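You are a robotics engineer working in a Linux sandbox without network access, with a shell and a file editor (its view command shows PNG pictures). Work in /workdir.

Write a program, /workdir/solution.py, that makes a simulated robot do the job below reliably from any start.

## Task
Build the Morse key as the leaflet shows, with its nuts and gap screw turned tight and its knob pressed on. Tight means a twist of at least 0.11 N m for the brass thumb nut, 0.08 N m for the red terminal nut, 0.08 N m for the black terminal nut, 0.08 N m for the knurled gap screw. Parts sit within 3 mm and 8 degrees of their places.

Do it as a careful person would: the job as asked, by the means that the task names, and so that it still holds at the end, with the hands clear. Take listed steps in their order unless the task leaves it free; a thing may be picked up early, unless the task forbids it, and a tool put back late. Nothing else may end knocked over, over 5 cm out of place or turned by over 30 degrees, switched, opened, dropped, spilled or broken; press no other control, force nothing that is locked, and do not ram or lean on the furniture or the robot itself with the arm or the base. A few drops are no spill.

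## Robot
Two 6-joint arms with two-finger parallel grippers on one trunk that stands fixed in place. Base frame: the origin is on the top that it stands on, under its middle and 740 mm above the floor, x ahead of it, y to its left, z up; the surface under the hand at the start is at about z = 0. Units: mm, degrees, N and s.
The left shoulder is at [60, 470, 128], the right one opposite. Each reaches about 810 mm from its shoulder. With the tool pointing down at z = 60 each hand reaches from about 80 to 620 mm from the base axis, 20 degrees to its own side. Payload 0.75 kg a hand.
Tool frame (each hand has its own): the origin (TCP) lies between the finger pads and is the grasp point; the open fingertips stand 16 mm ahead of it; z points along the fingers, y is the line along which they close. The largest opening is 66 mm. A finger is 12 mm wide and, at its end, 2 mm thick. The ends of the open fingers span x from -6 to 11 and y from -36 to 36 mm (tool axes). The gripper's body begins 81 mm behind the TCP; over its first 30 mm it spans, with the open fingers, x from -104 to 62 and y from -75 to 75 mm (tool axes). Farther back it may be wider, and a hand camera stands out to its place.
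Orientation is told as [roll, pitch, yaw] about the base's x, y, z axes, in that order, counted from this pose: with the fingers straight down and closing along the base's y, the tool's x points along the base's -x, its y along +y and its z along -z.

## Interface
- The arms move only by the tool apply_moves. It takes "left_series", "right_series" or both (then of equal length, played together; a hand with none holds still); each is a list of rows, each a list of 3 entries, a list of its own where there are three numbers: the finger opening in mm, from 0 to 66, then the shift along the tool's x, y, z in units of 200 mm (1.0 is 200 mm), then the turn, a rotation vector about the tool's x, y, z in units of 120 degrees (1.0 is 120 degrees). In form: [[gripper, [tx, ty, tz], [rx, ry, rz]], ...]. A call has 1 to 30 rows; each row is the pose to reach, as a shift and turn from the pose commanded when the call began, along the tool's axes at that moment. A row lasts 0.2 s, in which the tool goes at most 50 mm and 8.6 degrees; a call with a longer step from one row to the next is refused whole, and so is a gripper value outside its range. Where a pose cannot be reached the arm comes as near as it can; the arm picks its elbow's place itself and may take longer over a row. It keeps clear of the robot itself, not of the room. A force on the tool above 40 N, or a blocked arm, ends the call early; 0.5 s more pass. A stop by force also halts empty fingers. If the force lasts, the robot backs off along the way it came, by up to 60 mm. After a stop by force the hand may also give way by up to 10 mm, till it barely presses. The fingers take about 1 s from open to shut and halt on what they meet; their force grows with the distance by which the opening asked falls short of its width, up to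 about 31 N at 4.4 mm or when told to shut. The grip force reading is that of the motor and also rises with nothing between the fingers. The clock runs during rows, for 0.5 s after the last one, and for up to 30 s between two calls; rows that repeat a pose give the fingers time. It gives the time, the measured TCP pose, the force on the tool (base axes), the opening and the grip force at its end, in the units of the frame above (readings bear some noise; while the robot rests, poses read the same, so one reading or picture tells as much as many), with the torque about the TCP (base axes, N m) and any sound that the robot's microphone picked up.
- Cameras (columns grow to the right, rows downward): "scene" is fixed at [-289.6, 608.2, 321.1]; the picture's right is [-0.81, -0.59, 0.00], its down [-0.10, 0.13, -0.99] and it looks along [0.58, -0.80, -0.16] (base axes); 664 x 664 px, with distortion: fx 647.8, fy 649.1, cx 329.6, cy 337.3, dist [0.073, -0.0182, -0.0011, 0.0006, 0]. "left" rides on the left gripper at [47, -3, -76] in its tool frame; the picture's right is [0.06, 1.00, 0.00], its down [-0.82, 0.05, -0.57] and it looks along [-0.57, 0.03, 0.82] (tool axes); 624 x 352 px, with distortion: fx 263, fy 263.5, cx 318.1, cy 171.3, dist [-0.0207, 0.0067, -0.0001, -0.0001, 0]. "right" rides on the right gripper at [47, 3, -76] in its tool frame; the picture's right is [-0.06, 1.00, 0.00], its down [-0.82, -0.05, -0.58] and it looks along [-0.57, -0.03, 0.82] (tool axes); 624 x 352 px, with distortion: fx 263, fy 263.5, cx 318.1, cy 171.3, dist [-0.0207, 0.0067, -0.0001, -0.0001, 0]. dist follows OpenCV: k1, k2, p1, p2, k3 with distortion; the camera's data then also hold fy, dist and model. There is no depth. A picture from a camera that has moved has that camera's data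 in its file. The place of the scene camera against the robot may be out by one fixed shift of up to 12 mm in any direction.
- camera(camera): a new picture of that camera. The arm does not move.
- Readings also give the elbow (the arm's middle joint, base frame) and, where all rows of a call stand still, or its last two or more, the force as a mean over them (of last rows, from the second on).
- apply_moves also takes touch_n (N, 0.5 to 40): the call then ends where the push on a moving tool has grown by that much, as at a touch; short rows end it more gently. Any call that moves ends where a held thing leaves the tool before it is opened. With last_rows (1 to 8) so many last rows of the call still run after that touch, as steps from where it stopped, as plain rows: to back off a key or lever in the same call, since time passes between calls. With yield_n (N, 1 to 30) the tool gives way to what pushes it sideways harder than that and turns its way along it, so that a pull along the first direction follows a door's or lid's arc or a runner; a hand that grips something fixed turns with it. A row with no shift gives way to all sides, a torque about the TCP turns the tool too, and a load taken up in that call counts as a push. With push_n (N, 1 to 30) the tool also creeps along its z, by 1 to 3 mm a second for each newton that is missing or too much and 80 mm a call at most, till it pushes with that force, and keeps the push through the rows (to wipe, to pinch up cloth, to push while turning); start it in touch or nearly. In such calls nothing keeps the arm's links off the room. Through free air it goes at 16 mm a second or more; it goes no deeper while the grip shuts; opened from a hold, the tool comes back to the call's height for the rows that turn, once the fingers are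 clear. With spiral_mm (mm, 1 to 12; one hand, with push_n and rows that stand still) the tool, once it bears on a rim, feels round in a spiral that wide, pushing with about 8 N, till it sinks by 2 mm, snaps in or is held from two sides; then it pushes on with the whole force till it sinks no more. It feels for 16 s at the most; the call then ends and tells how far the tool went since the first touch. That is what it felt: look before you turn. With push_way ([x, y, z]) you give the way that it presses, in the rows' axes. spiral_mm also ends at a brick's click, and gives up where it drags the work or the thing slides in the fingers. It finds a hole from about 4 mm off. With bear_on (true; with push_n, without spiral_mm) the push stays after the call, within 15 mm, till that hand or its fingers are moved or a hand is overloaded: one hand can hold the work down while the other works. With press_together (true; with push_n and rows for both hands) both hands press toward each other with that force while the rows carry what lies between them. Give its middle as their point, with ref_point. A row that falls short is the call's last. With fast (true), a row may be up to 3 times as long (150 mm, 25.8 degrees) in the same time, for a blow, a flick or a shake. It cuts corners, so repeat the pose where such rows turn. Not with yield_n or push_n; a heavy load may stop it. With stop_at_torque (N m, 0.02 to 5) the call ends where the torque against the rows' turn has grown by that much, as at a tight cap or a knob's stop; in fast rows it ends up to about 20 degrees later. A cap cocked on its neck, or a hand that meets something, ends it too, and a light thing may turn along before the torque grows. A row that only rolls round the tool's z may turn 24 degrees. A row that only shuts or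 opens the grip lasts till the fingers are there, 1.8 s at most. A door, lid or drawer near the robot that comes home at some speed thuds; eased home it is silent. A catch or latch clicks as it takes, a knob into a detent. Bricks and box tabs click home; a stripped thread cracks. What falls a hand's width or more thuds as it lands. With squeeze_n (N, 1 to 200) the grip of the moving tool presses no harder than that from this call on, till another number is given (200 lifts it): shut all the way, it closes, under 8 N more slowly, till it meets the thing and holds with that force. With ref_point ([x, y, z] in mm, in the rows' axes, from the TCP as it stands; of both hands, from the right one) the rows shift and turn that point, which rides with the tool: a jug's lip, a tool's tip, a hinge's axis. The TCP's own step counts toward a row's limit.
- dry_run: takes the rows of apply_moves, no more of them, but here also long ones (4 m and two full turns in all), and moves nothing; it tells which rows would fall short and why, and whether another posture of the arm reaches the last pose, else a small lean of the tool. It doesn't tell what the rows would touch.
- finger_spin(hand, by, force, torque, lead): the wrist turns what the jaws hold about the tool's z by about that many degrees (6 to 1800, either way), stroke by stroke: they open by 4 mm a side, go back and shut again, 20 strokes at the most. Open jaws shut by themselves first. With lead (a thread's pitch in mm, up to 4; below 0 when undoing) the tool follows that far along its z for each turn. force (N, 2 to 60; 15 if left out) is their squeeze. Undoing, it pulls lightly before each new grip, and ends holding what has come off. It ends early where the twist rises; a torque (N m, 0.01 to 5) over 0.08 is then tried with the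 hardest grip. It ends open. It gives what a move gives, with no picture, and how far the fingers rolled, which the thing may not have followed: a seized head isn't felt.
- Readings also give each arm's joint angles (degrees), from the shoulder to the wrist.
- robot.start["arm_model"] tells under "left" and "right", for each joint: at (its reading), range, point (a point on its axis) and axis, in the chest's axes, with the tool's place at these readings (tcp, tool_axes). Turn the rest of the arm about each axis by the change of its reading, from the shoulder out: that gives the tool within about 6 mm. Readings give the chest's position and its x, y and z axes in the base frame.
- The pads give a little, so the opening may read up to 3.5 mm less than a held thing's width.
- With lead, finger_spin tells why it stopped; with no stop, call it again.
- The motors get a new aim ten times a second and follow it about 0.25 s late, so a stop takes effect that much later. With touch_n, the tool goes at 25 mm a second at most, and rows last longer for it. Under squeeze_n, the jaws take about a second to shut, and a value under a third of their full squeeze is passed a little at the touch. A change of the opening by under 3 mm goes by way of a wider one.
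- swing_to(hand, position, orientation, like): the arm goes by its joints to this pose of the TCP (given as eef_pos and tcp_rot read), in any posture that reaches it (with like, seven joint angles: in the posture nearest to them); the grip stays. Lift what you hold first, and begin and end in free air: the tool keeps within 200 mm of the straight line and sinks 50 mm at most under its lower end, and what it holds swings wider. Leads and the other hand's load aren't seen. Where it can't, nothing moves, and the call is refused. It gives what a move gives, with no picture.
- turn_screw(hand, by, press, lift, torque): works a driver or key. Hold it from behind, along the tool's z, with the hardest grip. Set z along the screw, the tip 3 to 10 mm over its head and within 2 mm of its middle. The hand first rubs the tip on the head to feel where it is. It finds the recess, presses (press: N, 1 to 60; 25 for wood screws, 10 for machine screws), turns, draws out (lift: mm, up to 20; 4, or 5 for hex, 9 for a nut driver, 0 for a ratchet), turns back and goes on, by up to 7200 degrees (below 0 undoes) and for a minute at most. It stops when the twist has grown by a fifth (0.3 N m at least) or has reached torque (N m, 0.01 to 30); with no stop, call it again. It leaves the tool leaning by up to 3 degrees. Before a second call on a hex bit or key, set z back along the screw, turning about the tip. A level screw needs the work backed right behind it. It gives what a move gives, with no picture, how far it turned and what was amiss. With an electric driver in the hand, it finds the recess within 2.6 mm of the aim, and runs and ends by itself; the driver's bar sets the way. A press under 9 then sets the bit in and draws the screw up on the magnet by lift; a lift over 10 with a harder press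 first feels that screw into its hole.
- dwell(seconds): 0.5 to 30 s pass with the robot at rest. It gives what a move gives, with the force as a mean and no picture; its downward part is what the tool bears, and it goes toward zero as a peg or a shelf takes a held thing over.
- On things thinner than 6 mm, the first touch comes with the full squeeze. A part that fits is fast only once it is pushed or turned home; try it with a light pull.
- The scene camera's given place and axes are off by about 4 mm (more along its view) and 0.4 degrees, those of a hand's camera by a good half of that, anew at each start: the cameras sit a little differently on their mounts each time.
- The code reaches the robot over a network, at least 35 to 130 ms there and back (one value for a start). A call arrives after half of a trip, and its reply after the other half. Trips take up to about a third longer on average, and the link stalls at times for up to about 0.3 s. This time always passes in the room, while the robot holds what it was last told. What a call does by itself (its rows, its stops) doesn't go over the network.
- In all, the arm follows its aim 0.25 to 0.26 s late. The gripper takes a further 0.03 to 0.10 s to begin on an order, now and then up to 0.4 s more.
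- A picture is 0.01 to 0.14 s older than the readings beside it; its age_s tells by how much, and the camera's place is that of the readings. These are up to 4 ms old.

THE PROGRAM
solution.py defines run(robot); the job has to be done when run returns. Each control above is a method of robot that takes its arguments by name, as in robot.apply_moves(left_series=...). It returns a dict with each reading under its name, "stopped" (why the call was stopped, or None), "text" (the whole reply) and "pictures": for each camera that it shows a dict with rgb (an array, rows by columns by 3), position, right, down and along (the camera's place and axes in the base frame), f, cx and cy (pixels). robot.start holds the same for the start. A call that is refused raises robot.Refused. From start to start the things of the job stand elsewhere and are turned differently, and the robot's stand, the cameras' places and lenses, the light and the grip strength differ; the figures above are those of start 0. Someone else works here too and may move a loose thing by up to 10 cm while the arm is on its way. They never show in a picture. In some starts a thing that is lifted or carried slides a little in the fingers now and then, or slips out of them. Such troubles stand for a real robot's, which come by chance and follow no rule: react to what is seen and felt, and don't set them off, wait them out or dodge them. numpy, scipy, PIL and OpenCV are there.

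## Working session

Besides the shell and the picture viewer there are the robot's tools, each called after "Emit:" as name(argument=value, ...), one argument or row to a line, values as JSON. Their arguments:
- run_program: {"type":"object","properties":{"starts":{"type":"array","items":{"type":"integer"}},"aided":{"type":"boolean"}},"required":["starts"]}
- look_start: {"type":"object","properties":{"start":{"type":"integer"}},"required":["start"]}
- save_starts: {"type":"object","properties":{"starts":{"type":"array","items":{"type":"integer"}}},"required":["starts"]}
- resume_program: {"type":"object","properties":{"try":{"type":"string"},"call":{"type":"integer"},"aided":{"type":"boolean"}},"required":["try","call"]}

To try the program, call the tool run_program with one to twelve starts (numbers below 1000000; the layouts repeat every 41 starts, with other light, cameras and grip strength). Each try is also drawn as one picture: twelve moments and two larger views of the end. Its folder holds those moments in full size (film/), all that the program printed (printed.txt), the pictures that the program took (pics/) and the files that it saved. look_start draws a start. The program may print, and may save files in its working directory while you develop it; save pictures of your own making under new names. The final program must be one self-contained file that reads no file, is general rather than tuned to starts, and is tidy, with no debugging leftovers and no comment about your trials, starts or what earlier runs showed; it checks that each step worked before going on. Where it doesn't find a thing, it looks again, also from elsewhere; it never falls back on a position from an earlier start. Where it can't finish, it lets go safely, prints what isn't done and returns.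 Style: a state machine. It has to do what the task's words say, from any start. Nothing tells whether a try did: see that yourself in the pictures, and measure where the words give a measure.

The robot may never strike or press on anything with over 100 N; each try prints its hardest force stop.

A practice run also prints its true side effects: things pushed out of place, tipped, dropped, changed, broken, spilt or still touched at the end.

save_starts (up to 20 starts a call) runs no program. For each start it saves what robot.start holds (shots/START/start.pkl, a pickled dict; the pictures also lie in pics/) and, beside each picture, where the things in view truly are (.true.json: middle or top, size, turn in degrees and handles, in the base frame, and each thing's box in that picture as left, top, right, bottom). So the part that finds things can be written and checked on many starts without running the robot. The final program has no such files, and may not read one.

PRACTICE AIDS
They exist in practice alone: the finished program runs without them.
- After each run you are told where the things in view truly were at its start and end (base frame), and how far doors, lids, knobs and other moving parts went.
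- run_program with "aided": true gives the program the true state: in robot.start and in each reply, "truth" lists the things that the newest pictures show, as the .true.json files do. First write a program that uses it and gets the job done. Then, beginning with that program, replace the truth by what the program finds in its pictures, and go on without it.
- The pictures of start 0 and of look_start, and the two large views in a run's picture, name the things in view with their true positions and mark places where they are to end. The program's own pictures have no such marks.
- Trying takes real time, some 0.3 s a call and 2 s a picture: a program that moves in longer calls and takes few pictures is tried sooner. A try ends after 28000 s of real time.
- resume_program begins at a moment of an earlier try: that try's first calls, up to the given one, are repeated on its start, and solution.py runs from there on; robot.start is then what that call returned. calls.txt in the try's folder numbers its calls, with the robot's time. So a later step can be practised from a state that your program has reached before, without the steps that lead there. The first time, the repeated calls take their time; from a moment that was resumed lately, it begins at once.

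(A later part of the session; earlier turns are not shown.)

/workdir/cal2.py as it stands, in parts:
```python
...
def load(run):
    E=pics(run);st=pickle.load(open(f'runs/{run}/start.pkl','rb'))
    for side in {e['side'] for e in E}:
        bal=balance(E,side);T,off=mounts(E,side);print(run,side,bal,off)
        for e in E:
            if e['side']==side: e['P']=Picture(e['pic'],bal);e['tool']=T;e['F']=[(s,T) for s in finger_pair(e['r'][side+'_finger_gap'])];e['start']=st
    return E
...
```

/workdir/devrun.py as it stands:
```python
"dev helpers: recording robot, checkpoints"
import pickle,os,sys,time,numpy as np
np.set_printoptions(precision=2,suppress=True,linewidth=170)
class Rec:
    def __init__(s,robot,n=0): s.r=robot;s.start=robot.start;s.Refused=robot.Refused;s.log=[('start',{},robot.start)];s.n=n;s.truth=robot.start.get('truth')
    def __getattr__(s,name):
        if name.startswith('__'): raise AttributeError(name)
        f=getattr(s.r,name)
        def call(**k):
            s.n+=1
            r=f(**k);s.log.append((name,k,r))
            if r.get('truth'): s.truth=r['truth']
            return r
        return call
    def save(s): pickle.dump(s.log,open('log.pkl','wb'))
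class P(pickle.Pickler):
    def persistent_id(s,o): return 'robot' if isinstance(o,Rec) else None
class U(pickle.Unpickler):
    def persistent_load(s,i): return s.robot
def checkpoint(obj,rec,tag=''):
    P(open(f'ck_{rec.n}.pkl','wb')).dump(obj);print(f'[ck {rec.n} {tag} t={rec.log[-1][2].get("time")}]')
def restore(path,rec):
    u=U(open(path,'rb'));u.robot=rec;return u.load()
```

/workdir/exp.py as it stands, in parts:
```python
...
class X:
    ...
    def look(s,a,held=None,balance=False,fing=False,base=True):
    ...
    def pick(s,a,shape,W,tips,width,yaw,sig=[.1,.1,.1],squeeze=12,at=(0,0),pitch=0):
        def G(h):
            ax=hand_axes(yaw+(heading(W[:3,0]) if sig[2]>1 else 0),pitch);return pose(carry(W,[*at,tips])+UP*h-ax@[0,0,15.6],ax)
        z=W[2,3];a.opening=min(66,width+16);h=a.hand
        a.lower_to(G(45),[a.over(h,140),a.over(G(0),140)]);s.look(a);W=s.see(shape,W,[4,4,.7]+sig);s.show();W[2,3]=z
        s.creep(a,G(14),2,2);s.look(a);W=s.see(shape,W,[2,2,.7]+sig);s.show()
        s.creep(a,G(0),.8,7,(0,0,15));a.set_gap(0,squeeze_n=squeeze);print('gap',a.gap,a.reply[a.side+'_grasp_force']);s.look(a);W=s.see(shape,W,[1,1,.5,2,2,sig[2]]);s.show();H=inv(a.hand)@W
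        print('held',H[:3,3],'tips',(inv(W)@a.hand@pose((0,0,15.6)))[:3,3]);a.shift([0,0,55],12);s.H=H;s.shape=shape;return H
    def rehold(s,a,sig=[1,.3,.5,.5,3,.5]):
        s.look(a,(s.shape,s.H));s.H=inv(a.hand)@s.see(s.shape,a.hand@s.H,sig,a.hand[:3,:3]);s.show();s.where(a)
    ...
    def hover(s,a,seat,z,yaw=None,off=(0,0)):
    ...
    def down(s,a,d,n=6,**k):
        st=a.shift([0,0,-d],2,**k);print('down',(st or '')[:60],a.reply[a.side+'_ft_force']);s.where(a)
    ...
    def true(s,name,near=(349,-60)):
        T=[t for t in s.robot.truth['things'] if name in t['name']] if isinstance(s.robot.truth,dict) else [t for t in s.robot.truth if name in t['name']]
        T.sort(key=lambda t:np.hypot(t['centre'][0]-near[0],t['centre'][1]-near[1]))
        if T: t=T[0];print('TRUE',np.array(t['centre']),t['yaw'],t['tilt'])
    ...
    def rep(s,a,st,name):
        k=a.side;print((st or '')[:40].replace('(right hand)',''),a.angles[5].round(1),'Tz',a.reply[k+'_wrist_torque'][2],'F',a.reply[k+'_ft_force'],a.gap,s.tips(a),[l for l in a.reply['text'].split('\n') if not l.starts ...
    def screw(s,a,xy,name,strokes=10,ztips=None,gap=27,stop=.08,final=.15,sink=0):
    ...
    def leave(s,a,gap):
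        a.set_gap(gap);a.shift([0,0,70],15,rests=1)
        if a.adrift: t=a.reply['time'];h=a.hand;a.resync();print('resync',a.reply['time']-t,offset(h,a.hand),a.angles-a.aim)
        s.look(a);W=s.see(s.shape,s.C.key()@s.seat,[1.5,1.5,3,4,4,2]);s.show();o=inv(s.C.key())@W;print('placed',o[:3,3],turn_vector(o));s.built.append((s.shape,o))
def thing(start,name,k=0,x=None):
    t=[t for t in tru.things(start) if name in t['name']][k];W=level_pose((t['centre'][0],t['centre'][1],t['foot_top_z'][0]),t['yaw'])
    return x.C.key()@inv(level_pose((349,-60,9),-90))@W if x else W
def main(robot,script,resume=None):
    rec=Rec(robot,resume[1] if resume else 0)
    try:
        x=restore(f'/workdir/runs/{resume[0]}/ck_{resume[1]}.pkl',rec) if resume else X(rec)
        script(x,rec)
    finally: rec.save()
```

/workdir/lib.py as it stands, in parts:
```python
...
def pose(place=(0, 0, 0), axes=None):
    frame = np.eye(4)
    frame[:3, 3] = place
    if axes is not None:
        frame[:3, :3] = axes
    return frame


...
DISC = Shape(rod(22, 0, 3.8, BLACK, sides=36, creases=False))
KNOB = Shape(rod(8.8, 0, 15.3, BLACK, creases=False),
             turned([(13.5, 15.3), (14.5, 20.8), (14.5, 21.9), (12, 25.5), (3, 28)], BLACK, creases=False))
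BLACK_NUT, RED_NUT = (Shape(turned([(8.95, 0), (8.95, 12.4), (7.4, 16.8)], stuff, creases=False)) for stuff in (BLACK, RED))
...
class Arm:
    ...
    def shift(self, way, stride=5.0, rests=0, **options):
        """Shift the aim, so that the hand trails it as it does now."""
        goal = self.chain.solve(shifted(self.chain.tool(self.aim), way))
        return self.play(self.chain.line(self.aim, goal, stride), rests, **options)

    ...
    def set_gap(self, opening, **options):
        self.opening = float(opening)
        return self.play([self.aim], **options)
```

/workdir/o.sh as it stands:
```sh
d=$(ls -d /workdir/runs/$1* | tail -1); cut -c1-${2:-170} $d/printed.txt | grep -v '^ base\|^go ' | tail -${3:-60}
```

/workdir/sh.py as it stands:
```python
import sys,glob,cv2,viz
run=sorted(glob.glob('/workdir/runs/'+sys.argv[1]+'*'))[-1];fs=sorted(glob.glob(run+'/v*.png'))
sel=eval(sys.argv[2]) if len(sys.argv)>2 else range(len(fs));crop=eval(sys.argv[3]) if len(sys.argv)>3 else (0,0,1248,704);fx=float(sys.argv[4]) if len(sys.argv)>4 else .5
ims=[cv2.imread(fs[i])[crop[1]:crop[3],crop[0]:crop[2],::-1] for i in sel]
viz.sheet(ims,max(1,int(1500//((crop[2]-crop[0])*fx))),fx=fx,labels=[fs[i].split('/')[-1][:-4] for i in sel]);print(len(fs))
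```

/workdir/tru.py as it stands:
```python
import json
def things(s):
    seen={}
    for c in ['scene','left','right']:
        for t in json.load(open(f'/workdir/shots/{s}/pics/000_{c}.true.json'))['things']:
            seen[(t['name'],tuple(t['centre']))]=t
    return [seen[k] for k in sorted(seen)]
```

Emit:
resume_program(
  try="018_start15",
  call=208,
  aided=true,
)

```text
start 15: the program ran to its end; ended at 335 s after 68 calls; force stops 0; side effects: key gap is still touched; picture: runs/021_start15/film.png
truly, at the start (base frame, mm): contact stud middle [268.0, -8.0, 16.0], turned -15.0 degrees; coil spring middle [194.0, -31.0, 7.0], turned -8.0 degrees; key lever middle [484.0, -64.0, 32.0], turned -90.0 degrees; bearing bridge middle [419.0, 126.0, 22.0], turned -90.0 degrees; finger disc middle [444.0, -239.0, 21.0], turned -90.0 degrees; brass thumb nut middle [284.0, 246.0, 7.0], turned 172.0 degrees; brass thumb nut middle [428.0, -84.0, 16.0], turned 88.0 degrees; knurled gap screw middle [170.0, -84.0, 16.0], turned 67.0 degrees; key knob middle [255.0, -110.0, 23.0], turned 163.0 degrees; red terminal nut middle [198.0, -302.0, 9.0], turned -144.0 degrees; black terminal nut middle [513.0, -268.0, 18.0], turned -137.0 degrees; key base middle [349.0, -60.0, 43.0], turned -90.0 degrees; green work board middle [374.0, -64.0, 14.0], turned -90.0 degrees; green t-shirt middle [328.0, -518.0, 42.0]; morse key leaflet middle [661.0, -128.0, 133.0], turned -90.0 degrees; orange t-shirt middle [278.0, 398.0, 51.0]
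truly, at the end (base frame, mm): contact stud middle [349.0, -116.0, 38.0], turned -15.0 degrees; coil spring middle [349.0, -84.0, 38.0], turned -8.0 degrees; key lever middle [348.0, -69.0, 58.0], turned -91.0 degrees; bearing bridge middle [349.0, -44.0, 60.0], turned 0.0 degrees; finger disc middle [444.0, -239.0, 21.0], turned -90.0 degrees; brass thumb nut middle [284.0, 246.0, 7.0], turned 172.0 degrees; brass thumb nut middle [321.0, -44.0, 70.0], turned 86.0 degrees; knurled gap screw middle [349.0, -8.0, 58.0], turned -118.0 degrees; key knob middle [255.0, -110.0, 23.0], turned 163.0 degrees; red terminal nut middle [198.0, -302.0, 9.0], turned -144.0 degrees; black terminal nut middle [513.0, -268.0, 18.0], turned -137.0 degrees; key base middle [349.0, -60.0, 43.0], turned -90.0 degrees; green work board middle [374.0, -64.0, 14.0], turned -90.0 degrees; orange t-shirt middle [278.0, 398.0, 51.0]; morse key leaflet middle [661.0, -128.0, 133.0], turned -90.0 degrees; folded blue t-shirt middle [583.0, 387.0, 29.0], turned -89.0 degrees
1. -44.  70.] 86.0 0
resync 0.7000000000000455 [ 0.   0.1  0.1 -0.  -0.   0. ] [ 0.01  0.97  0.66  0.04 -0.15 -0.17]
 base 0.53 924 [-0.24  0.07  0.28  0.03  0.02  0.08]
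 see q 0.25 141 moved [ 0.02  0.28  0.07 -0.44  0.47  0.01] sd [0.96 0.74 1.8  3.11 2.77]
placed [-16.28 -27.98  54.07] [-0.46 -0.44  0.01]
[ck 224  t=None]
 base 0.34 380 [ 0.23 -0.73  0.45  0.12  0.05  0.03]
 see q 0.23 164 moved [ 0.23  0.2   0.01 -0.    0.    0.  ] sd [0.35 0.22 0.66 0.1  0.1 ]
settle 2 miss [-0.43  0.18 -2.48] [-0.12  0.44  0.15]
 base 0.3 393 [ 0.14 -0.59  0.62  0.16  0.1   0.07]
 see q 0.05 209 moved [ 2.76 -0.19  0.15  0.    0.   -0.  ] sd [0.4  0.36 0.69 0.1  0.1 ]
settle 4 miss [ 0.3  -0.13 -0.33] [-0.2   0.96 -0.13]
gap 16.8 15.4
 base 0.3 182 [-0.1  -0.46  0.46  0.08 -0.01  0.01]
 see q 0.07 225 moved [ 0.76 -0.07  0.15 -0.06  1.38  0.  ] sd [0.66 0.71 0.48 1.35 1.45]
held [ 0.27  0.01 37.67] tips [-0.35  0.63 22.06]
[ck 236  t=283.1]
 base 0.58 1196 [ 0.32  0.33  0.29  0.01  0.07 -0.  ]
 see q 0.18 223 moved [-2.73 -0.09 -0.22  0.18 -2.45  0.04] sd [0.58 0.2  0.44 0.39 1.14]
 part in key [-49.68  -3.55  56.35] [ -1.2    0.27 157.11] H [ 3.   -0.08 37.91]
settle 4 miss [0.56 1.21 5.27] [0.65 0.44 0.09]
 base 0.57 1142 [-0.05 -0.02 -0.25  0.05 -0.03  0.04]
 see q 0.19 220 moved [-0.92 -0.    0.01  0.04  1.91 -0.01] sd [0.57 0.21 0.44 0.4  1.04]
 part in key [-50.83  -1.4   47.11] [ -1.23   1.92 157.12] H [ 3.92 -0.08 37.89]
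settle 6 miss [ 0.03 -0.44  2.34] [0.35 0.69 0.05]
 part in key [-52.44  -0.03  47.16] [ -0.76   1.73 157.13] H [ 3.92 -0.08 37.89]
[ck 249  t=294.9]
down  [2.2, 4.0, 2.0]
 part in key [-52.69   0.35  42.24] [ -0.59   1.61 157.13] H [ 3.92 -0.08 37.89]
down  [2.1, 4.5, 2.6]
 part in key [-52.11  -0.22  36.77] [ -0.76   1.73 157.22] H [ 3.92 -0.08 37.89]
down  [3.2, 5.4, 5.3]
 part in key [-52.28  -0.22  34.46] [ -0.62   1.75 157.22] H [ 3.92 -0.08 37.89]
 base 0.52 1169 [ 0.03  0.08  0.07  0.05  0.01 -0.04]
 see q 0.1 194 moved [ 1.23 -0.07  0.18  0.09  5.3  -0.04] sd [0.77 0.22 0.49 0.44 1.88]
 part in key [-52.18   0.92  34.65] [ -1.98   8.98 156.93] H [ 2.68 -0.16 37.72]
TRUE [349.  -8.  59.] 66.0 0
TRUE [349. -69.  58.] -90.0 0
[ck 253  t=None]
 149.5 Tz 0.0 F [-7.9, -12.9, 0.2] 16.4 [-50.98  -0.76  53.51]  TRUE [348.  -8.  60.] 124.0 1
 149.6 Tz 0.04 F [1.3, 2.1, 2.6] 16.4 [-51.94   0.6   53.08]  TRUE [350.  -8.  58.] -178.0 0
 149.6 Tz 0.04 F [-1.6, -2.6, 0.3] 16.3 [-51.47   0.01  48.99]  TRUE [349.  -8.  58.] -118.0 1
[ck 276  t=None]
```

```bash
cd /workdir; python3 sh.py 021 "range(8)" "(424,0,824,400)" 0.9
```

```text
Traceback (most recent call last):
  File "/workdir/sh.py", line 4, in <module>
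    ims=[cv2.imread(fs[i])[crop[1]:crop[3],crop[0]:crop[2],::-1] for i in sel]
                    ~~^^^
IndexError: list index out of range
```

View /workdir/pics/a.png

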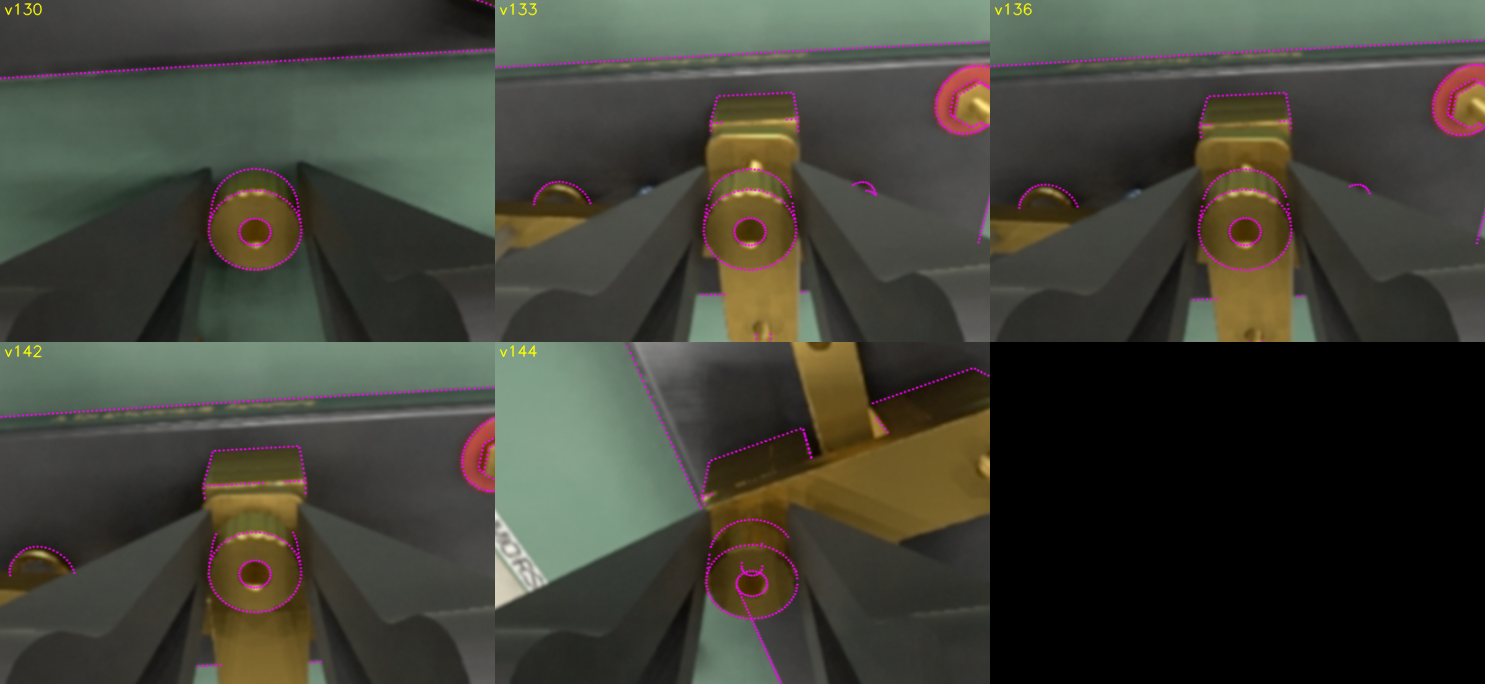

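```bash
cd /workdir; python3 sh.py 021 "range(len(fs))" "(424,0,824,400)" 0.9
```

```text
7
```

View /workdir/pics/a.png

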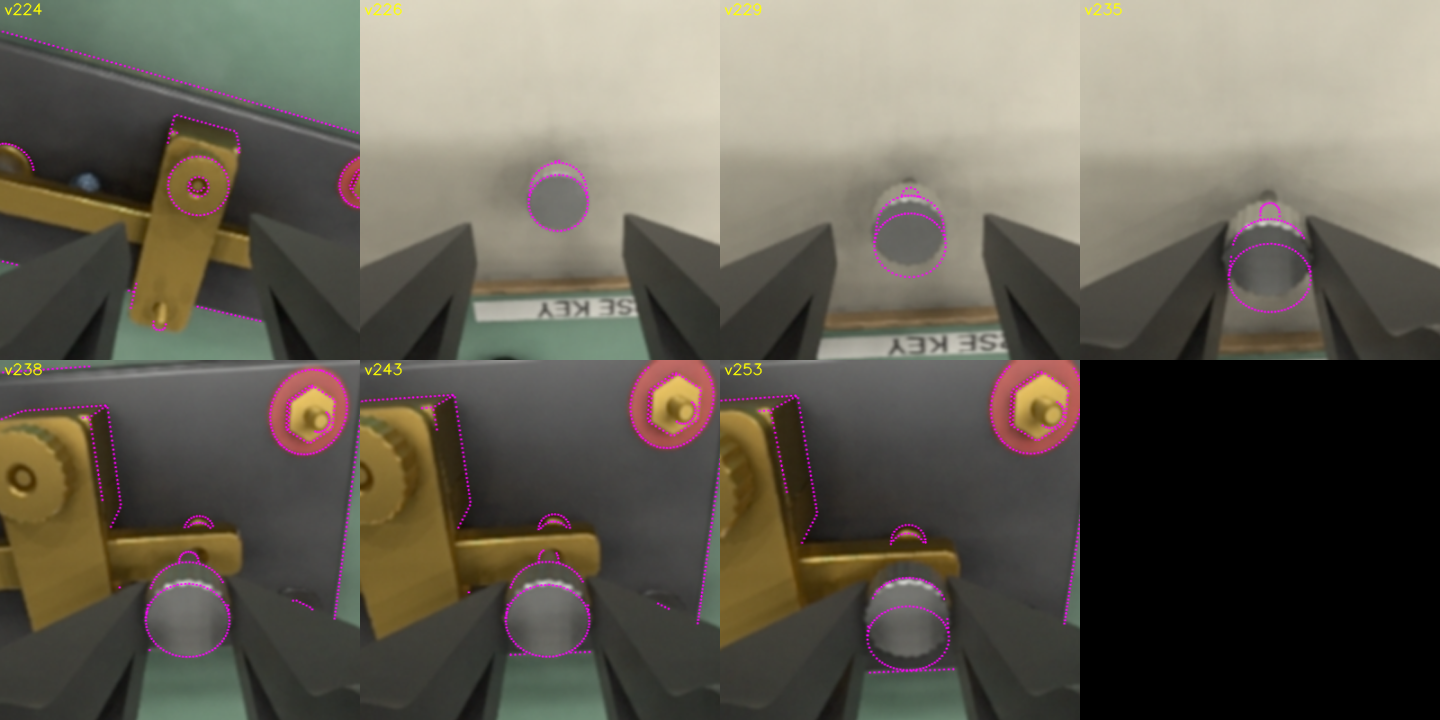

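```bash
cd /workdir; cat > solution.py <<'E'
import sys;sys.path.insert(0,'/workdir')
from exp import *
def script(x,rec):
    a=x.A['right']
    x.screw(a,(-52,0),'gap screw',strokes=8);x.leave(a,27);x.true('key lever');checkpoint(x,rec)
    x.pick(a,DISC,thing(15,'finger disc',0,x=x),-2,44,0,squeeze=15);x.seat=pose((71,0,45.7));checkpoint(x,rec)
    x.hover(a,x.seat,66,0);checkpoint(x,rec)
def run(robot): main(robot,script,('021_start15',276))
E
```

```text
(no output)
```

Emit:
resume_program(
  try="021_start15",
  call=276,
  aided=true,
)

```text
start 15: the program ran to its end; ended at 422 s after 65 calls; force stops 0; side effects: key skirt is still touched; picture: runs/022_start15/film.png
truly, at the start (base frame, mm): contact stud middle [268.0, -8.0, 16.0], turned -15.0 degrees; coil spring middle [194.0, -31.0, 7.0], turned -8.0 degrees; key lever middle [484.0, -64.0, 32.0], turned -90.0 degrees; bearing bridge middle [419.0, 126.0, 22.0], turned -90.0 degrees; finger disc middle [444.0, -239.0, 21.0], turned -90.0 degrees; brass thumb nut middle [284.0, 246.0, 7.0], turned 172.0 degrees; brass thumb nut middle [428.0, -84.0, 16.0], turned 88.0 degrees; knurled gap screw middle [170.0, -84.0, 16.0], turned 67.0 degrees; key knob middle [255.0, -110.0, 23.0], turned 163.0 degrees; red terminal nut middle [198.0, -302.0, 9.0], turned -144.0 degrees; black terminal nut middle [513.0, -268.0, 18.0], turned -137.0 degrees; key base middle [349.0, -60.0, 43.0], turned -90.0 degrees; green work board middle [374.0, -64.0, 14.0], turned -90.0 degrees; green t-shirt middle [328.0, -518.0, 42.0]; morse key leaflet middle [661.0, -128.0, 133.0], turned -90.0 degrees; orange t-shirt middle [278.0, 398.0, 51.0]
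truly, at the end (base frame, mm): contact stud middle [349.0, -116.0, 38.0], turned -15.0 degrees; coil spring middle [349.0, -84.0, 38.0], turned -9.0 degrees; key lever middle [349.0, -69.0, 58.0], turned -90.0 degrees; bearing bridge middle [349.0, -44.0, 60.0], turned 0.0 degrees; finger disc middle [348.0, -131.0, 77.0], turned -90.0 degrees; brass thumb nut middle [284.0, 246.0, 7.0], turned 172.0 degrees; brass thumb nut middle [321.0, -44.0, 70.0], turned 88.0 degrees; knurled gap screw middle [349.0, -8.0, 55.0], turned 66.0 degrees; key knob middle [255.0, -110.0, 23.0], turned 163.0 degrees; red terminal nut middle [198.0, -302.0, 9.0], turned -144.0 degrees; key base middle [349.0, -60.0, 43.0], turned -90.0 degrees; green work board middle [374.0, -64.0, 14.0], turned -90.0 degrees; orange t-shirt middle [278.0, 398.0, 51.0]; morse key leaflet middle [661.0, -128.0, 133.0], turned -90.0 degrees; folded blue t-shirt middle [583.0, 387.0, 29.0], turned -89.0 degrees; folded blue t-shirt middle [588.0, 393.0, 10.0], turned -91.0 degrees
 149.5 Tz 0.01 F [6.4, 9.9, 1.2] 16.3 [-51.69   0.01  47.98]  TRUE [349.  -8.  57.] -57.0 1
 149.8 Tz 0.03 F [2.1, 3.8, 1.6] 16.5 [-51.79   0.04  48.97]  TRUE [349.  -8.  56.] 2.0 1
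 149.5 Tz 0.03 F [3.1, 5.6, 0.5] 16.3 [-51.9    0.11  49.39]  TRUE [349.  -8.  56.] 62.0 1
 149.4 Tz 0.02 F [0.4, -1.1, -0.4] 16.3 [-50.55   0.03  48.62]  TRUE [349.  -8.  56.] 122.0 1
stopped in row 4 : the torqu -93.9 Tz -0.14 F [0.4, 2.9, 0.8] 16.3 [-52.29  -0.24  47.87]  TRUE [349.  -8.  55.] 66.0 1
stopped in row 9 : the torqu -94.6 Tz -0.02 F [3.3, 4.7, 2.1] 16.2 [-52.66   0.05  46.85]  TRUE [349.  -8.  54.] 66.0 1
resync 0.8000000000000114 [-0.32 -0.51 -6.55 -0.8   0.63 -0.01] [ 0.01  0.62  0.35 -0.1   0.23  0.01]
 base 0.55 776 [-0.31 -0.03 -0.44  0.03 -0.09 -0.02]
 see q 0.31 150 moved [-0.14 -0.03 -0.19  0.51 -0.67 -0.05] sd [1.09 1.01 1.7  1.95 2.2 ]
placed [-51.97  -0.14  28.51] [ 0.67  0.51 -0.05]
TRUE [349. -69.  58.] -90.0 0
[ck 322  t=None]
 see q 0.75 262 moved [ 0.29 -0.64 -1.03 -0.    0.01 -0.  ] sd [0.16 0.11 0.38 0.1  0.1 ]
settle 2 miss [ 0.38  0.82 -0.77] [0.53 0.27 0.18]
 see q 0.64 312 moved [-0.29 -0.06 -1.32 -0.01  0.01 -0.  ] sd [0.16 0.1  0.32 0.1  0.1 ]
settle 3 miss [-0.03  0.63 -0.41] [0.43 0.18 0.09]
gap 43.2 15.7
 see q 0.41 347 moved [ 0.82 -0.4  -0.23  0.04 -0.09  0.  ] sd [0.2  0.12 0.36 0.96 0.74]
held [-0.62 -0.21 13.25] tips [-0.19 -0.62 -2.35]
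[ck 334  t=415.0]
 base 0.44 769 [-0.15 -0.22  0.48 -0.01  0.08 -0.18]
 see q 0.5 343 moved [ 0.49  0.09 -0.13 -0.09  1.95 -0.01] sd [0.2  0.11 0.33 0.41 0.69]
 part in key [71.76 -0.39 76.94] [-2.35 -0.1   0.22] H [-1.11 -0.12 13.37]
settle 2 miss [-0.18  0.59 -0.64] [ 0.36 -0.48  0.15]
 base 0.44 761 [-0.17  0.05  0.24 -0.01  0.02  0.  ]
 see q 0.48 343 moved [ 0.07  0.08 -0.02 -0.23  0.17 -0.  ] sd [0.2  0.11 0.33 0.42 0.67]
 part in key [71.33  0.12 69.76] [-2.62 -0.34  0.01] H [-1.18 -0.04 13.39]
settle 2 miss [-0.16  0.17  1.26] [ 0.38 -0.39  0.15]
 part in key [71.17  0.16 64.74] [-2.51 -0.35  0.01] H [-1.18 -0.04 13.39]
[ck 341  t=421.6]
```

```bash
cd /workdir; cat > solution.py <<'E'
import sys;sys.path.insert(0,'/workdir')
from exp import *
def script(x,rec):
    a=x.A['right']
    for d in (6,6,6,5): x.down(a,d)
    x.rehold(a);x.true('disc');x.leave(a,54);x.true('disc');checkpoint(x,rec)
    x.pick(a,KNOB,thing(15,'key knob',0,x=x),14,29,0,squeeze=20);x.seat=pose((71,0,49.5));checkpoint(x,rec)
    x.hover(a,x.seat,66,0);checkpoint(x,rec)
    for d in (6,6,6,6,6,8,8): x.down(a,d);x.look(a,base=False);x.true('key knob');x.true('key lever')
    x.rehold(a);checkpoint(x,rec)
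def run(robot): main(robot,script,('022_start15',341))
E
```

```text
(no output)
```

Emit:
resume_program(
  try="022_start15",
  call=341,
  aided=true,
)

```text
start 15: the program ran to its end; ended at 459 s after 41 calls; force stops 0; side effects: key skirt is still touched; key knob is still touched; picture: runs/023_start15/film.png
truly, at the start (base frame, mm): contact stud middle [268.0, -8.0, 16.0], turned -15.0 degrees; coil spring middle [194.0, -31.0, 7.0], turned -8.0 degrees; key lever middle [484.0, -64.0, 32.0], turned -90.0 degrees; bearing bridge middle [419.0, 126.0, 22.0], turned -90.0 degrees; finger disc middle [444.0, -239.0, 21.0], turned -90.0 degrees; brass thumb nut middle [284.0, 246.0, 7.0], turned 172.0 degrees; brass thumb nut middle [428.0, -84.0, 16.0], turned 88.0 degrees; knurled gap screw middle [170.0, -84.0, 16.0], turned 67.0 degrees; key knob middle [255.0, -110.0, 23.0], turned 163.0 degrees; red terminal nut middle [198.0, -302.0, 9.0], turned -144.0 degrees; black terminal nut middle [513.0, -268.0, 18.0], turned -137.0 degrees; key base middle [349.0, -60.0, 43.0], turned -90.0 degrees; green work board middle [374.0, -64.0, 14.0], turned -90.0 degrees; green t-shirt middle [328.0, -518.0, 42.0]; morse key leaflet middle [661.0, -128.0, 133.0], turned -90.0 degrees; orange t-shirt middle [278.0, 398.0, 51.0]
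truly, at the end (base frame, mm): contact stud middle [349.0, -116.0, 37.0], turned -14.0 degrees; coil spring middle [349.0, -84.0, 38.0], turned -7.0 degrees; key lever middle [350.0, -69.0, 58.0], turned -89.0 degrees; bearing bridge middle [349.0, -44.0, 60.0], turned 0.0 degrees; finger disc middle [351.0, -130.0, 56.0], turned -88.0 degrees; brass thumb nut middle [284.0, 246.0, 7.0], turned 172.0 degrees; brass thumb nut middle [321.0, -44.0, 70.0], turned 88.0 degrees; knurled gap screw middle [348.0, -8.0, 56.0], turned 66.0 degrees; key knob middle [351.0, -130.0, 72.0], turned 163.0 degrees; red terminal nut middle [198.0, -302.0, 9.0], turned -144.0 degrees; black terminal nut middle [513.0, -268.0, 18.0], turned -137.0 degrees; key base middle [349.0, -60.0, 43.0], turned -90.0 degrees; green work board middle [374.0, -64.0, 14.0], turned -90.0 degrees; orange t-shirt middle [278.0, 398.0, 51.0]; morse key leaflet middle [661.0, -128.0, 133.0], turned -90.0 degrees; folded blue t-shirt middle [583.0, 387.0, 29.0], turned -89.0 degrees
6  0.06]
 base 0.46 326 [-0.08 -0.34  0.28  0.05  0.    0.02]
 see q 0.54 218 moved [ 0.14 -0.13  0.54 -0.   -0.   -0.  ] sd [0.22 0.12 0.41 0.1  0.1 ]
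settle 4 miss [-0.25 -0.13  0.23] [-0.    0.18 -0.13]
gap 27.3 17.4
 base 0.24 212 [-0.01  0.15 -0.13 -0.02  0.01  0.01]
 see q 0.23 264 moved [-1.   -0.07 -0.17  0.2   0.5  -0.  ] sd [0.28 0.41 0.37 1.21 0.81]
held [ 1.56 -0.02 29.43] tips [-1.28 -0.5  13.85]
[ck 361  t=443.0]
 base 0.45 925 [-0.23  0.12  0.19  0.06 -0.03  0.11]
 see q 0.35 258 moved [ 0.2  -0.04  0.57  0.02 -2.1   0.01] sd [0.37 0.17 0.34 0.44 1.05]
 part in key [72.01 -0.82 77.53] [   1.02    1.   -107.06] H [ 1.37 -0.07 28.86]
settle 2 miss [ 0.21  0.05 -0.52] [ 0.53 -0.11  0.06]
 base 0.42 856 [ 0.08 -0.12 -0.02  0.05  0.03  0.02]
 see q 0.36 261 moved [-0.24  0.03  0.25 -0.    0.29 -0.01] sd [0.38 0.17 0.34 0.44 1.08]
 part in key [71.06 -0.4  69.84] [   0.88    0.74 -107.08] H [ 1.61 -0.05 28.61]
settle 1 miss [-0.2  -0.32 -0.84] [ 0.56 -0.07  0.06]
 part in key [70.68  0.2  66.84] [   0.88    0.74 -107.09] H [ 1.61 -0.05 28.61]
[ck 367  t=448.7]
down  [-0.1, 0.8, 3.6]
 part in key [71.06 -0.34 61.41] [   0.86    0.9  -107.1 ] H [ 1.61 -0.05 28.61]
TRUE [ 349. -131.   83.] 163.0 1
TRUE [349. -69.  58.] -90.0 1
down  [1.5, 1.0, 3.9]
 part in key [70.74 -0.09 55.23] [   0.88    0.73 -107.01] H [ 1.61 -0.05 28.61]
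TRUE [ 349. -131.   77.] 163.0 1
TRUE [349. -69.  58.] -90.0 0
down  [1.3, 2.6, 6.7]
 part in key [70.22  0.02 50.27] [   0.75    1.13 -107.02] H [ 1.61 -0.05 28.61]
TRUE [ 349. -130.   72.] 163.0 0
TRUE [349. -69.  58.] -90.0 1
down  [0.6, 0.1, 17.8]
 part in key [69.7   1.29 49.55] [   0.64    1.95 -106.91] H [ 1.61 -0.05 28.61]
TRUE [ 350. -130.   72.] 163.0 1
TRUE [349. -69.  58.] -89.0 1
down  [-2.1, -2.1, 18.8]
 part in key [69.51  2.7  46.71] [   0.6     2.27 -107.01] H [ 1.61 -0.05 28.61]
TRUE [ 351. -130.   72.] 163.0 1
TRUE [349. -69.  58.] -89.0 1
down  [-0.8, -1.5, 16.4]
 part in key [70.    3.43 36.62] [   0.61    2.11 -107.03] H [ 1.61 -0.05 28.61]
TRUE [ 351. -130.   72.] 163.0 1
TRUE [350. -69.  58.] -89.0 1
down  [-0.8, -3.0, 26.0]
 part in key [69.76  4.   36.26] [   0.55    2.6  -107.02] H [ 1.61 -0.05 28.61]
TRUE [ 351. -130.   72.] 163.0 1
TRUE [350. -69.  58.] -89.0 2
 base 0.44 635 [ 0.29 -0.17  0.33  0.    0.02 -0.06]
 see q 0.05 102 moved [-0.19 -0.01 -0.04  0.   -0.48 -0.  ] sd [0.77 0.25 0.48 0.47 2.12]
 part in key [70.01  3.71 36.45] [   0.86    3.05 -107.06] H [ 1.8  -0.06 28.64]
[ck 382  t=None]
```

```bash
cd /workdir; sh o.sh 023 150 80; python3 sh.py 023 "range(len(fs))" "(424,0,824,400)" 0.75
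```

```text
down  [0.7, 0.6, 4.7]
 part in key [69.54 -0.68 60.56] [-2.4   0.25  0.43] H [-1.18 -0.04 13.39]
down  [-0.2, 0.0, 2.5]
 part in key [69.99 -0.21 53.96] [-2.51  0.15  0.52] H [-1.18 -0.04 13.39]
down  [0.6, 2.5, 5.9]
 part in key [69.8   0.12 48.64] [-2.4   0.24  0.52] H [-1.18 -0.04 13.39]
down  [-0.3, -1.3, 10.7]
 part in key [69.45  0.88 47.8 ] [-2.21  0.44  0.83] H [-1.18 -0.04 13.39]
 see q 0.3 342 moved [-0.29  0.06 -0.09 -0.05  1.23  0.  ] sd [0.21 0.13 0.38 0.46 0.68]
 part in key [69.57  0.66 48.11] [-3.33  0.34  0.81] H [-0.89  0.02 13.48]
TRUE [ 349. -130.   59.] -89.0 0
 see q 0.28 250 moved [-0.48  0.92 -0.39  0.01  2.81 -0.04] sd [0.33 0.16 0.96 2.31 2.12]
placed [70.09 -0.48 45.31] [-2.81 -0.01 -0.04]
TRUE [ 348. -130.   57.] -90.0 0
[ck 349  t=None]
 see q 0.53 176 moved [ 0.56 -0.01  0.12  0.   -0.    0.  ] sd [0.24 0.14 0.55 0.1  0.1 ]
settle 2 miss [-0.39  0.27 -2.73] [ 0.07 -0.06  0.06]
 see q 0.54 218 moved [ 0.14 -0.13  0.54 -0.   -0.   -0.  ] sd [0.22 0.12 0.41 0.1  0.1 ]
settle 4 miss [-0.25 -0.13  0.23] [-0.    0.18 -0.13]
gap 27.3 17.4
 see q 0.23 264 moved [-1.   -0.07 -0.17  0.2   0.5  -0.  ] sd [0.28 0.41 0.37 1.21 0.81]
held [ 1.56 -0.02 29.43] tips [-1.28 -0.5  13.85]
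[ck 361  t=443.0]
 see q 0.35 258 moved [ 0.2  -0.04  0.57  0.02 -2.1   0.01] sd [0.37 0.17 0.34 0.44 1.05]
 part in key [72.01 -0.82 77.53] [   1.02    1.   -107.06] H [ 1.37 -0.07 28.86]
settle 2 miss [ 0.21  0.05 -0.52] [ 0.53 -0.11  0.06]
 see q 0.36 261 moved [-0.24  0.03  0.25 -0.    0.29 -0.01] sd [0.38 0.17 0.34 0.44 1.08]
 part in key [71.06 -0.4  69.84] [   0.88    0.74 -107.08] H [ 1.61 -0.05 28.61]
settle 1 miss [-0.2  -0.32 -0.84] [ 0.56 -0.07  0.06]
 part in key [70.68  0.2  66.84] [   0.88    0.74 -107.09] H [ 1.61 -0.05 28.61]
[ck 367  t=448.7]
down  [-0.1, 0.8, 3.6]
 part in key [71.06 -0.34 61.41] [   0.86    0.9  -107.1 ] H [ 1.61 -0.05 28.61]
TRUE [ 349. -131.   83.] 163.0 1
TRUE [349. -69.  58.] -90.0 1
down  [1.5, 1.0, 3.9]
 part in key [70.74 -0.09 55.23] [   0.88    0.73 -107.01] H [ 1.61 -0.05 28.61]
TRUE [ 349. -131.   77.] 163.0 1
TRUE [349. -69.  58.] -90.0 0
down  [1.3, 2.6, 6.7]
 part in key [70.22  0.02 50.27] [   0.75    1.13 -107.02] H [ 1.61 -0.05 28.61]
TRUE [ 349. -130.   72.] 163.0 0
TRUE [349. -69.  58.] -90.0 1
down  [0.6, 0.1, 17.8]
 part in key [69.7   1.29 49.55] [   0.64    1.95 -106.91] H [ 1.61 -0.05 28.61]
TRUE [ 350. -130.   72.] 163.0 1
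TRUE [349. -69.  58.] -89.0 1
down  [-2.1, -2.1, 18.8]
 part in key [69.51  2.7  46.71] [   0.6     2.27 -107.01] H [ 1.61 -0.05 28.61]
TRUE [ 351. -130.   72.] 163.0 1
TRUE [349. -69.  58.] -89.0 1
down  [-0.8, -1.5, 16.4]
 part in key [70.    3.43 36.62] [   0.61    2.11 -107.03] H [ 1.61 -0.05 28.61]
TRUE [ 351. -130.   72.] 163.0 1
TRUE [350. -69.  58.] -89.0 1
down  [-0.8, -3.0, 26.0]
 part in key [69.76  4.   36.26] [   0.55    2.6  -107.02] H [ 1.61 -0.05 28.61]
TRUE [ 351. -130.   72.] 163.0 1
TRUE [350. -69.  58.] -89.0 2
 see q 0.05 102 moved [-0.19 -0.01 -0.04  0.   -0.48 -0.  ] sd [0.77 0.25 0.48 0.47 2.12]
 part in key [70.01  3.71 36.45] [   0.86    3.05 -107.06] H [ 1.8  -0.06 28.64]
[ck 382  t=None]
8
```

View /workdir/pics/a.png

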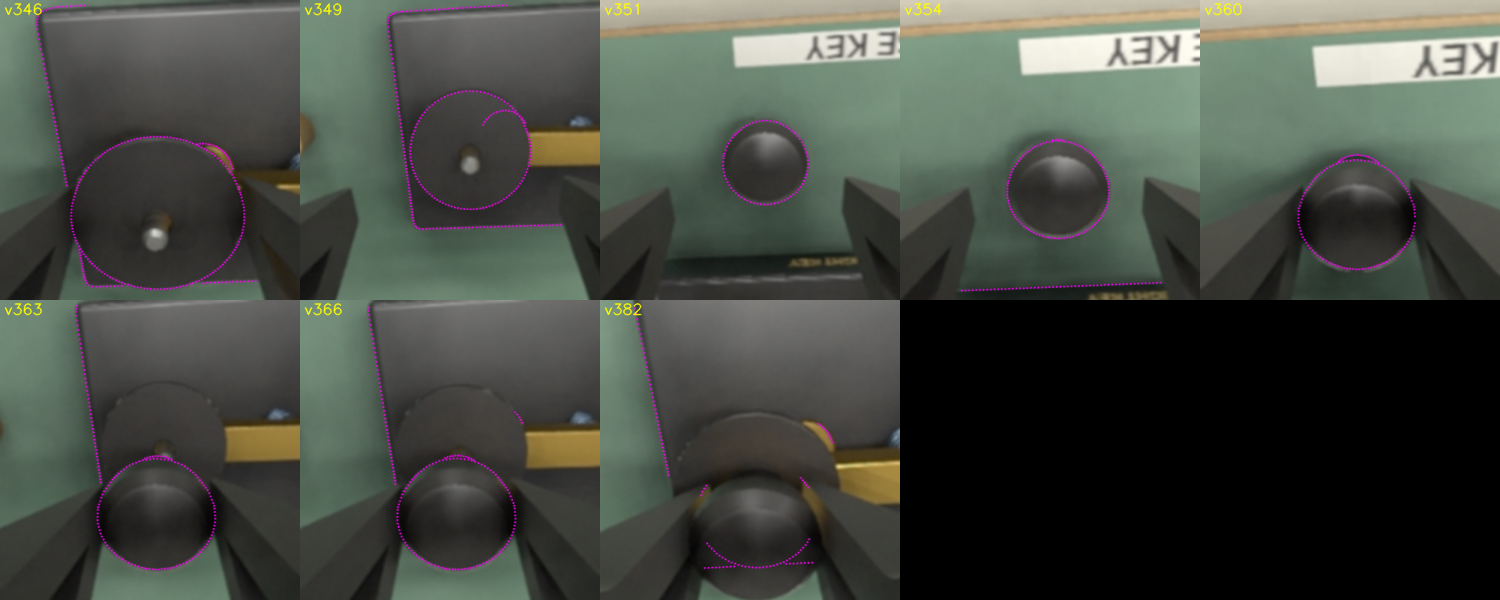

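```bash
cd /workdir; python3 - <<'E'
import pickle,glob
for run in ['023_start15','022_start15','021_start15']:
  L=pickle.load(open(f'runs/{run}/log.pkl','rb'))
  for i,(n,k,r) in enumerate(L):
    t=[l for l in r.get('text','').split('\n') if not l.startswith(('left','right','chest','time'))]
    if n=='apply_moves' and t: print(run,i,t)
print(L[-2][2].keys())
E
cat > solution.py <<'E'
import sys;sys.path.insert(0,'/workdir')
from exp import *
def script(x,rec):
    a=x.A['right'];a.set_gap(0,squeeze_n=200,rests=2)
    for d in (10,3,2,2,2,2): a.shift([0,0,-d],2);x.rep(a,'','key knob')
    a.set_gap(0,squeeze_n=6,rests=2)
    for d in (10,10,10,10,10): a.shift([0,0,d],2);x.rep(a,'','key knob');x.true('key base')
    x.leave(a,40);checkpoint(x,rec)
    x.pick(a,RED_NUT,thing(15,'red term',0,x=x),4,18,0,squeeze=15);x.seat=pose((-84,-32,27.5));checkpoint(x,rec)
    x.hover(a,x.seat,43,0);checkpoint(x,rec)
    for d in (6,4,4): x.down(a,d);x.look(a,base=False);x.true('red term')
    x.screw(a,(-84,-32),'red term',strokes=10);x.leave(a,27);checkpoint(x,rec)
def run(robot): main(robot,script,('023_start15',367))
E
```

```text
023_start15 31 ['heard: snap']
022_start15 38 ['stopped in row 4 (right hand): the torque grew by the amount asked; the commanded pose is now the measured one']
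022_start15 41 ['stopped in row 9 (right hand): the torque grew by the amount asked; the commanded pose is now the measured one']
021_start15 8 ['stopped in row 10 (right hand): the torque grew by the amount asked; the commanded pose is now the measured one']
021_start15 11 ['stopped in row 7 (right hand): the torque grew by the amount asked; the commanded pose is now the measured one']
dict_keys(['stopped', 'text', 'time', 'left_eef_pos', 'left_tcp_rot', 'left_ft_force', 'left_wrist_torque', 'left_finger_gap', 'left_grasp_force', 'left_joint angles', 'left_elbow', 'right_eef_pos', 'right_tcp_rot', 'right_ft_force', 'right_wrist_torque', 'right_finger_gap', 'right_grasp_force', 'right_joint angles', 'right_elbow', "right joints allow a turn about the tool's z of", 'chest position', 'chest axes', 'truth', 'pictures'])
```

Emit:
resume_program(
  try="023_start15",
  call=367,
  aided=true,
)

```text
start 15: the program ran to its end; ended at 593 s after 115 calls; force stops 0; side effects: none; picture: runs/024_start15/film.png
truly, at the start (base frame, mm): contact stud middle [268.0, -8.0, 16.0], turned -15.0 degrees; coil spring middle [194.0, -31.0, 7.0], turned -8.0 degrees; key lever middle [484.0, -64.0, 32.0], turned -90.0 degrees; bearing bridge middle [419.0, 126.0, 22.0], turned -90.0 degrees; finger disc middle [444.0, -239.0, 21.0], turned -90.0 degrees; brass thumb nut middle [284.0, 246.0, 7.0], turned 172.0 degrees; brass thumb nut middle [428.0, -84.0, 16.0], turned 88.0 degrees; knurled gap screw middle [170.0, -84.0, 16.0], turned 67.0 degrees; key knob middle [255.0, -110.0, 23.0], turned 163.0 degrees; red terminal nut middle [198.0, -302.0, 9.0], turned -144.0 degrees; black terminal nut middle [513.0, -268.0, 18.0], turned -137.0 degrees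; key base middle [349.0, -60.0, 43.0], turned -90.0 degrees; green work board middle [374.0, -64.0, 14.0], turned -90.0 degrees; green t-shirt middle [328.0, -518.0, 42.0]; morse key leaflet middle [661.0, -128.0, 133.0], turned -90.0 degrees; orange t-shirt middle [278.0, 398.0, 51.0]
truly, at the end (base frame, mm): contact stud middle [349.0, -116.0, 38.0], turned -15.0 degrees; key lever middle [348.0, -69.0, 58.0], turned -91.0 degrees; bearing bridge middle [349.0, -44.0, 60.0], turned 0.0 degrees; finger disc middle [347.0, -130.0, 57.0], turned -92.0 degrees; brass thumb nut middle [284.0, 246.0, 7.0], turned 172.0 degrees; brass thumb nut middle [320.0, -44.0, 70.0], turned 88.0 degrees; knurled gap screw middle [349.0, -8.0, 55.0], turned 64.0 degrees; key knob middle [390.0, -223.0, 21.0], turned -91.0 degrees; red terminal nut middle [316.0, 24.0, 46.0], turned -134.0 degrees; black terminal nut middle [513.0, -268.0, 18.0], turned -137.0 degrees; key base middle [348.0, -60.0, 43.0], turned -90.0 degrees; green work board middle [374.0, -64.0, 14.0], turned -90.0 degrees; orange t-shirt middle [278.0, 398.0, 51.0]; folded blue t-shirt middle [583.0, 387.0, 29.0], turned -89.0 degrees; folded blue t-shirt middle [588.0, 393.0, 10.0], turned -91.0 degrees; morse key leaflet middle [661.0, -128.0, 133.0], turned -90.0 degrees

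gap 16.6 15.1
 base 0.13 44 [-0.03 -0.19  0.13  0.01 -0.01 -0.01]
 see q 0.6 125 moved [-0.19 -0.69  0.04  0.31  0.54  0.  ] sd [0.25 0.24 0.44 1.17 1.35]
held [-0.88 -0.14 18.93] tips [ 0.68 -0.66  3.31]
[ck 405  t=481.8]
 base 0.36 1059 [ 0.12 -0.15  0.1  -0.03 -0.11  0.03]
 see q 0.61 125 moved [-0.05 -0.01 -0.04 -0.02  0.22  0.01] sd [0.26 0.15 0.46 0.46 1.58]
 part in key [-81.8  -31.87  50.61] [ -0.98  -1.11 -53.96] H [-0.83 -0.15 18.97]
settle 1 miss [-0.83  0.45 -0.19] [ 0.25 -0.14  0.03]
 base 0.35 1072 [ 0.3  -0.26  0.33 -0.02 -0.1   0.1 ]
 see q 0.56 125 moved [ 0.09 -0.02 -0.07 -0.02 -0.13  0.01] sd [0.26 0.15 0.46 0.47 1.59]
 part in key [-83.53 -31.08  46.12] [ -0.93  -0.88 -54.05] H [-0.92 -0.17 19.04]
settle 5 miss [-0.2  -0.15  1.28] [ 0.15 -0.23  0.03]
 part in key [-84.15 -31.8   41.72] [ -1.06  -0.83 -54.05] H [-0.92 -0.17 19.04]
[ck 414  t=490.6]
down  [1.8, 2.5, 3.8]
 part in key [-84.07 -31.91  37.41] [ -1.11  -0.74 -54.06] H [-0.92 -0.17 19.04]
TRUE [317.  24.  55.] -144.0 1
down  [1.3, 1.7, 3.4]
 part in key [-84.36 -31.57  34.  ] [ -1.01  -0.69 -54.06] H [-0.92 -0.17 19.04]
TRUE [317.  24.  51.] -144.0 1
down  [1.6, 4.4, 10.5]
 part in key [-84.05 -31.37  32.3 ] [ -1.01  -0.69 -54.07] H [-0.92 -0.17 19.04]
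TRUE [317.  24.  50.] -146.0 0
 149.4 Tz 0.0 F [-4.4, -7.4, -0.2] 16.7 [-84.25 -32.3   29.56]  TRUE [317.  24.  50.] -85.0 0
 149.4 Tz 0.02 F [0.5, 0.7, -0.7] 15.9 [-84.51 -32.16  25.26]  TRUE [317.  24.  49.] -18.0 0
 149.6 Tz 0.03 F [-6.9, -13.7, -0.7] 16.4 [-83.09 -33.22  24.52]  TRUE [316.  24.  48.] 41.0 0
 149.5 Tz -0.03 F [-0.6, -0.6, 0.9] 16.1 [-85.34 -33.21  27.04]  TRUE [316.  24.  48.] 115.0 0
 149.5 Tz 0.01 F [0.7, -0.9, 0.0] 16.7 [-83.69 -33.18  26.98]  TRUE [316.  24.  47.] 174.0 0
 149.5 Tz -0.02 F [6.3, 13.6, 2.4] 16.9 [-85.02 -33.46  26.47]  TRUE [316.  24.  46.] -123.0 0
 149.6 Tz -0.01 F [4.4, 10.2, 2.0] 15.8 [-84.39 -33.27  26.68]  TRUE [316.  24.  46.] -61.0 0
stopped in row 6 : the torqu -65.1 Tz -0.06 F [-1.7, -3.4, 1.1] 15.2 [-79.49 -29.79  25.35]  TRUE [316.  24.  46.] -127.0 0
stopped in row 12 : the torq -54.9 Tz -0.08 F [4.7, 9.8, 4.4] 15.1 [-78.78 -30.41  25.15]  TRUE [316.  24.  46.] -134.0 0
resync 0.8000000000000682 [ 0.09 -0.9  -0.09 -0.19 -0.11 -0.5 ] [-0.02  0.32  0.94 -0.15 -0.42 -0.  ]
 base 0.53 924 [ 0.28  0.25  0.52 -0.17  0.18 -0.16]
 see q 0.38 64 moved [-0.21  0.25 -0.03 -0.27 -0.47 -0.03] sd [0.66 0.93 2.1  3.43 3.  ]
placed [-84.25 -32.21  27.47] [ 0.47 -0.26 -0.03]
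[ck 482  t=None]
```

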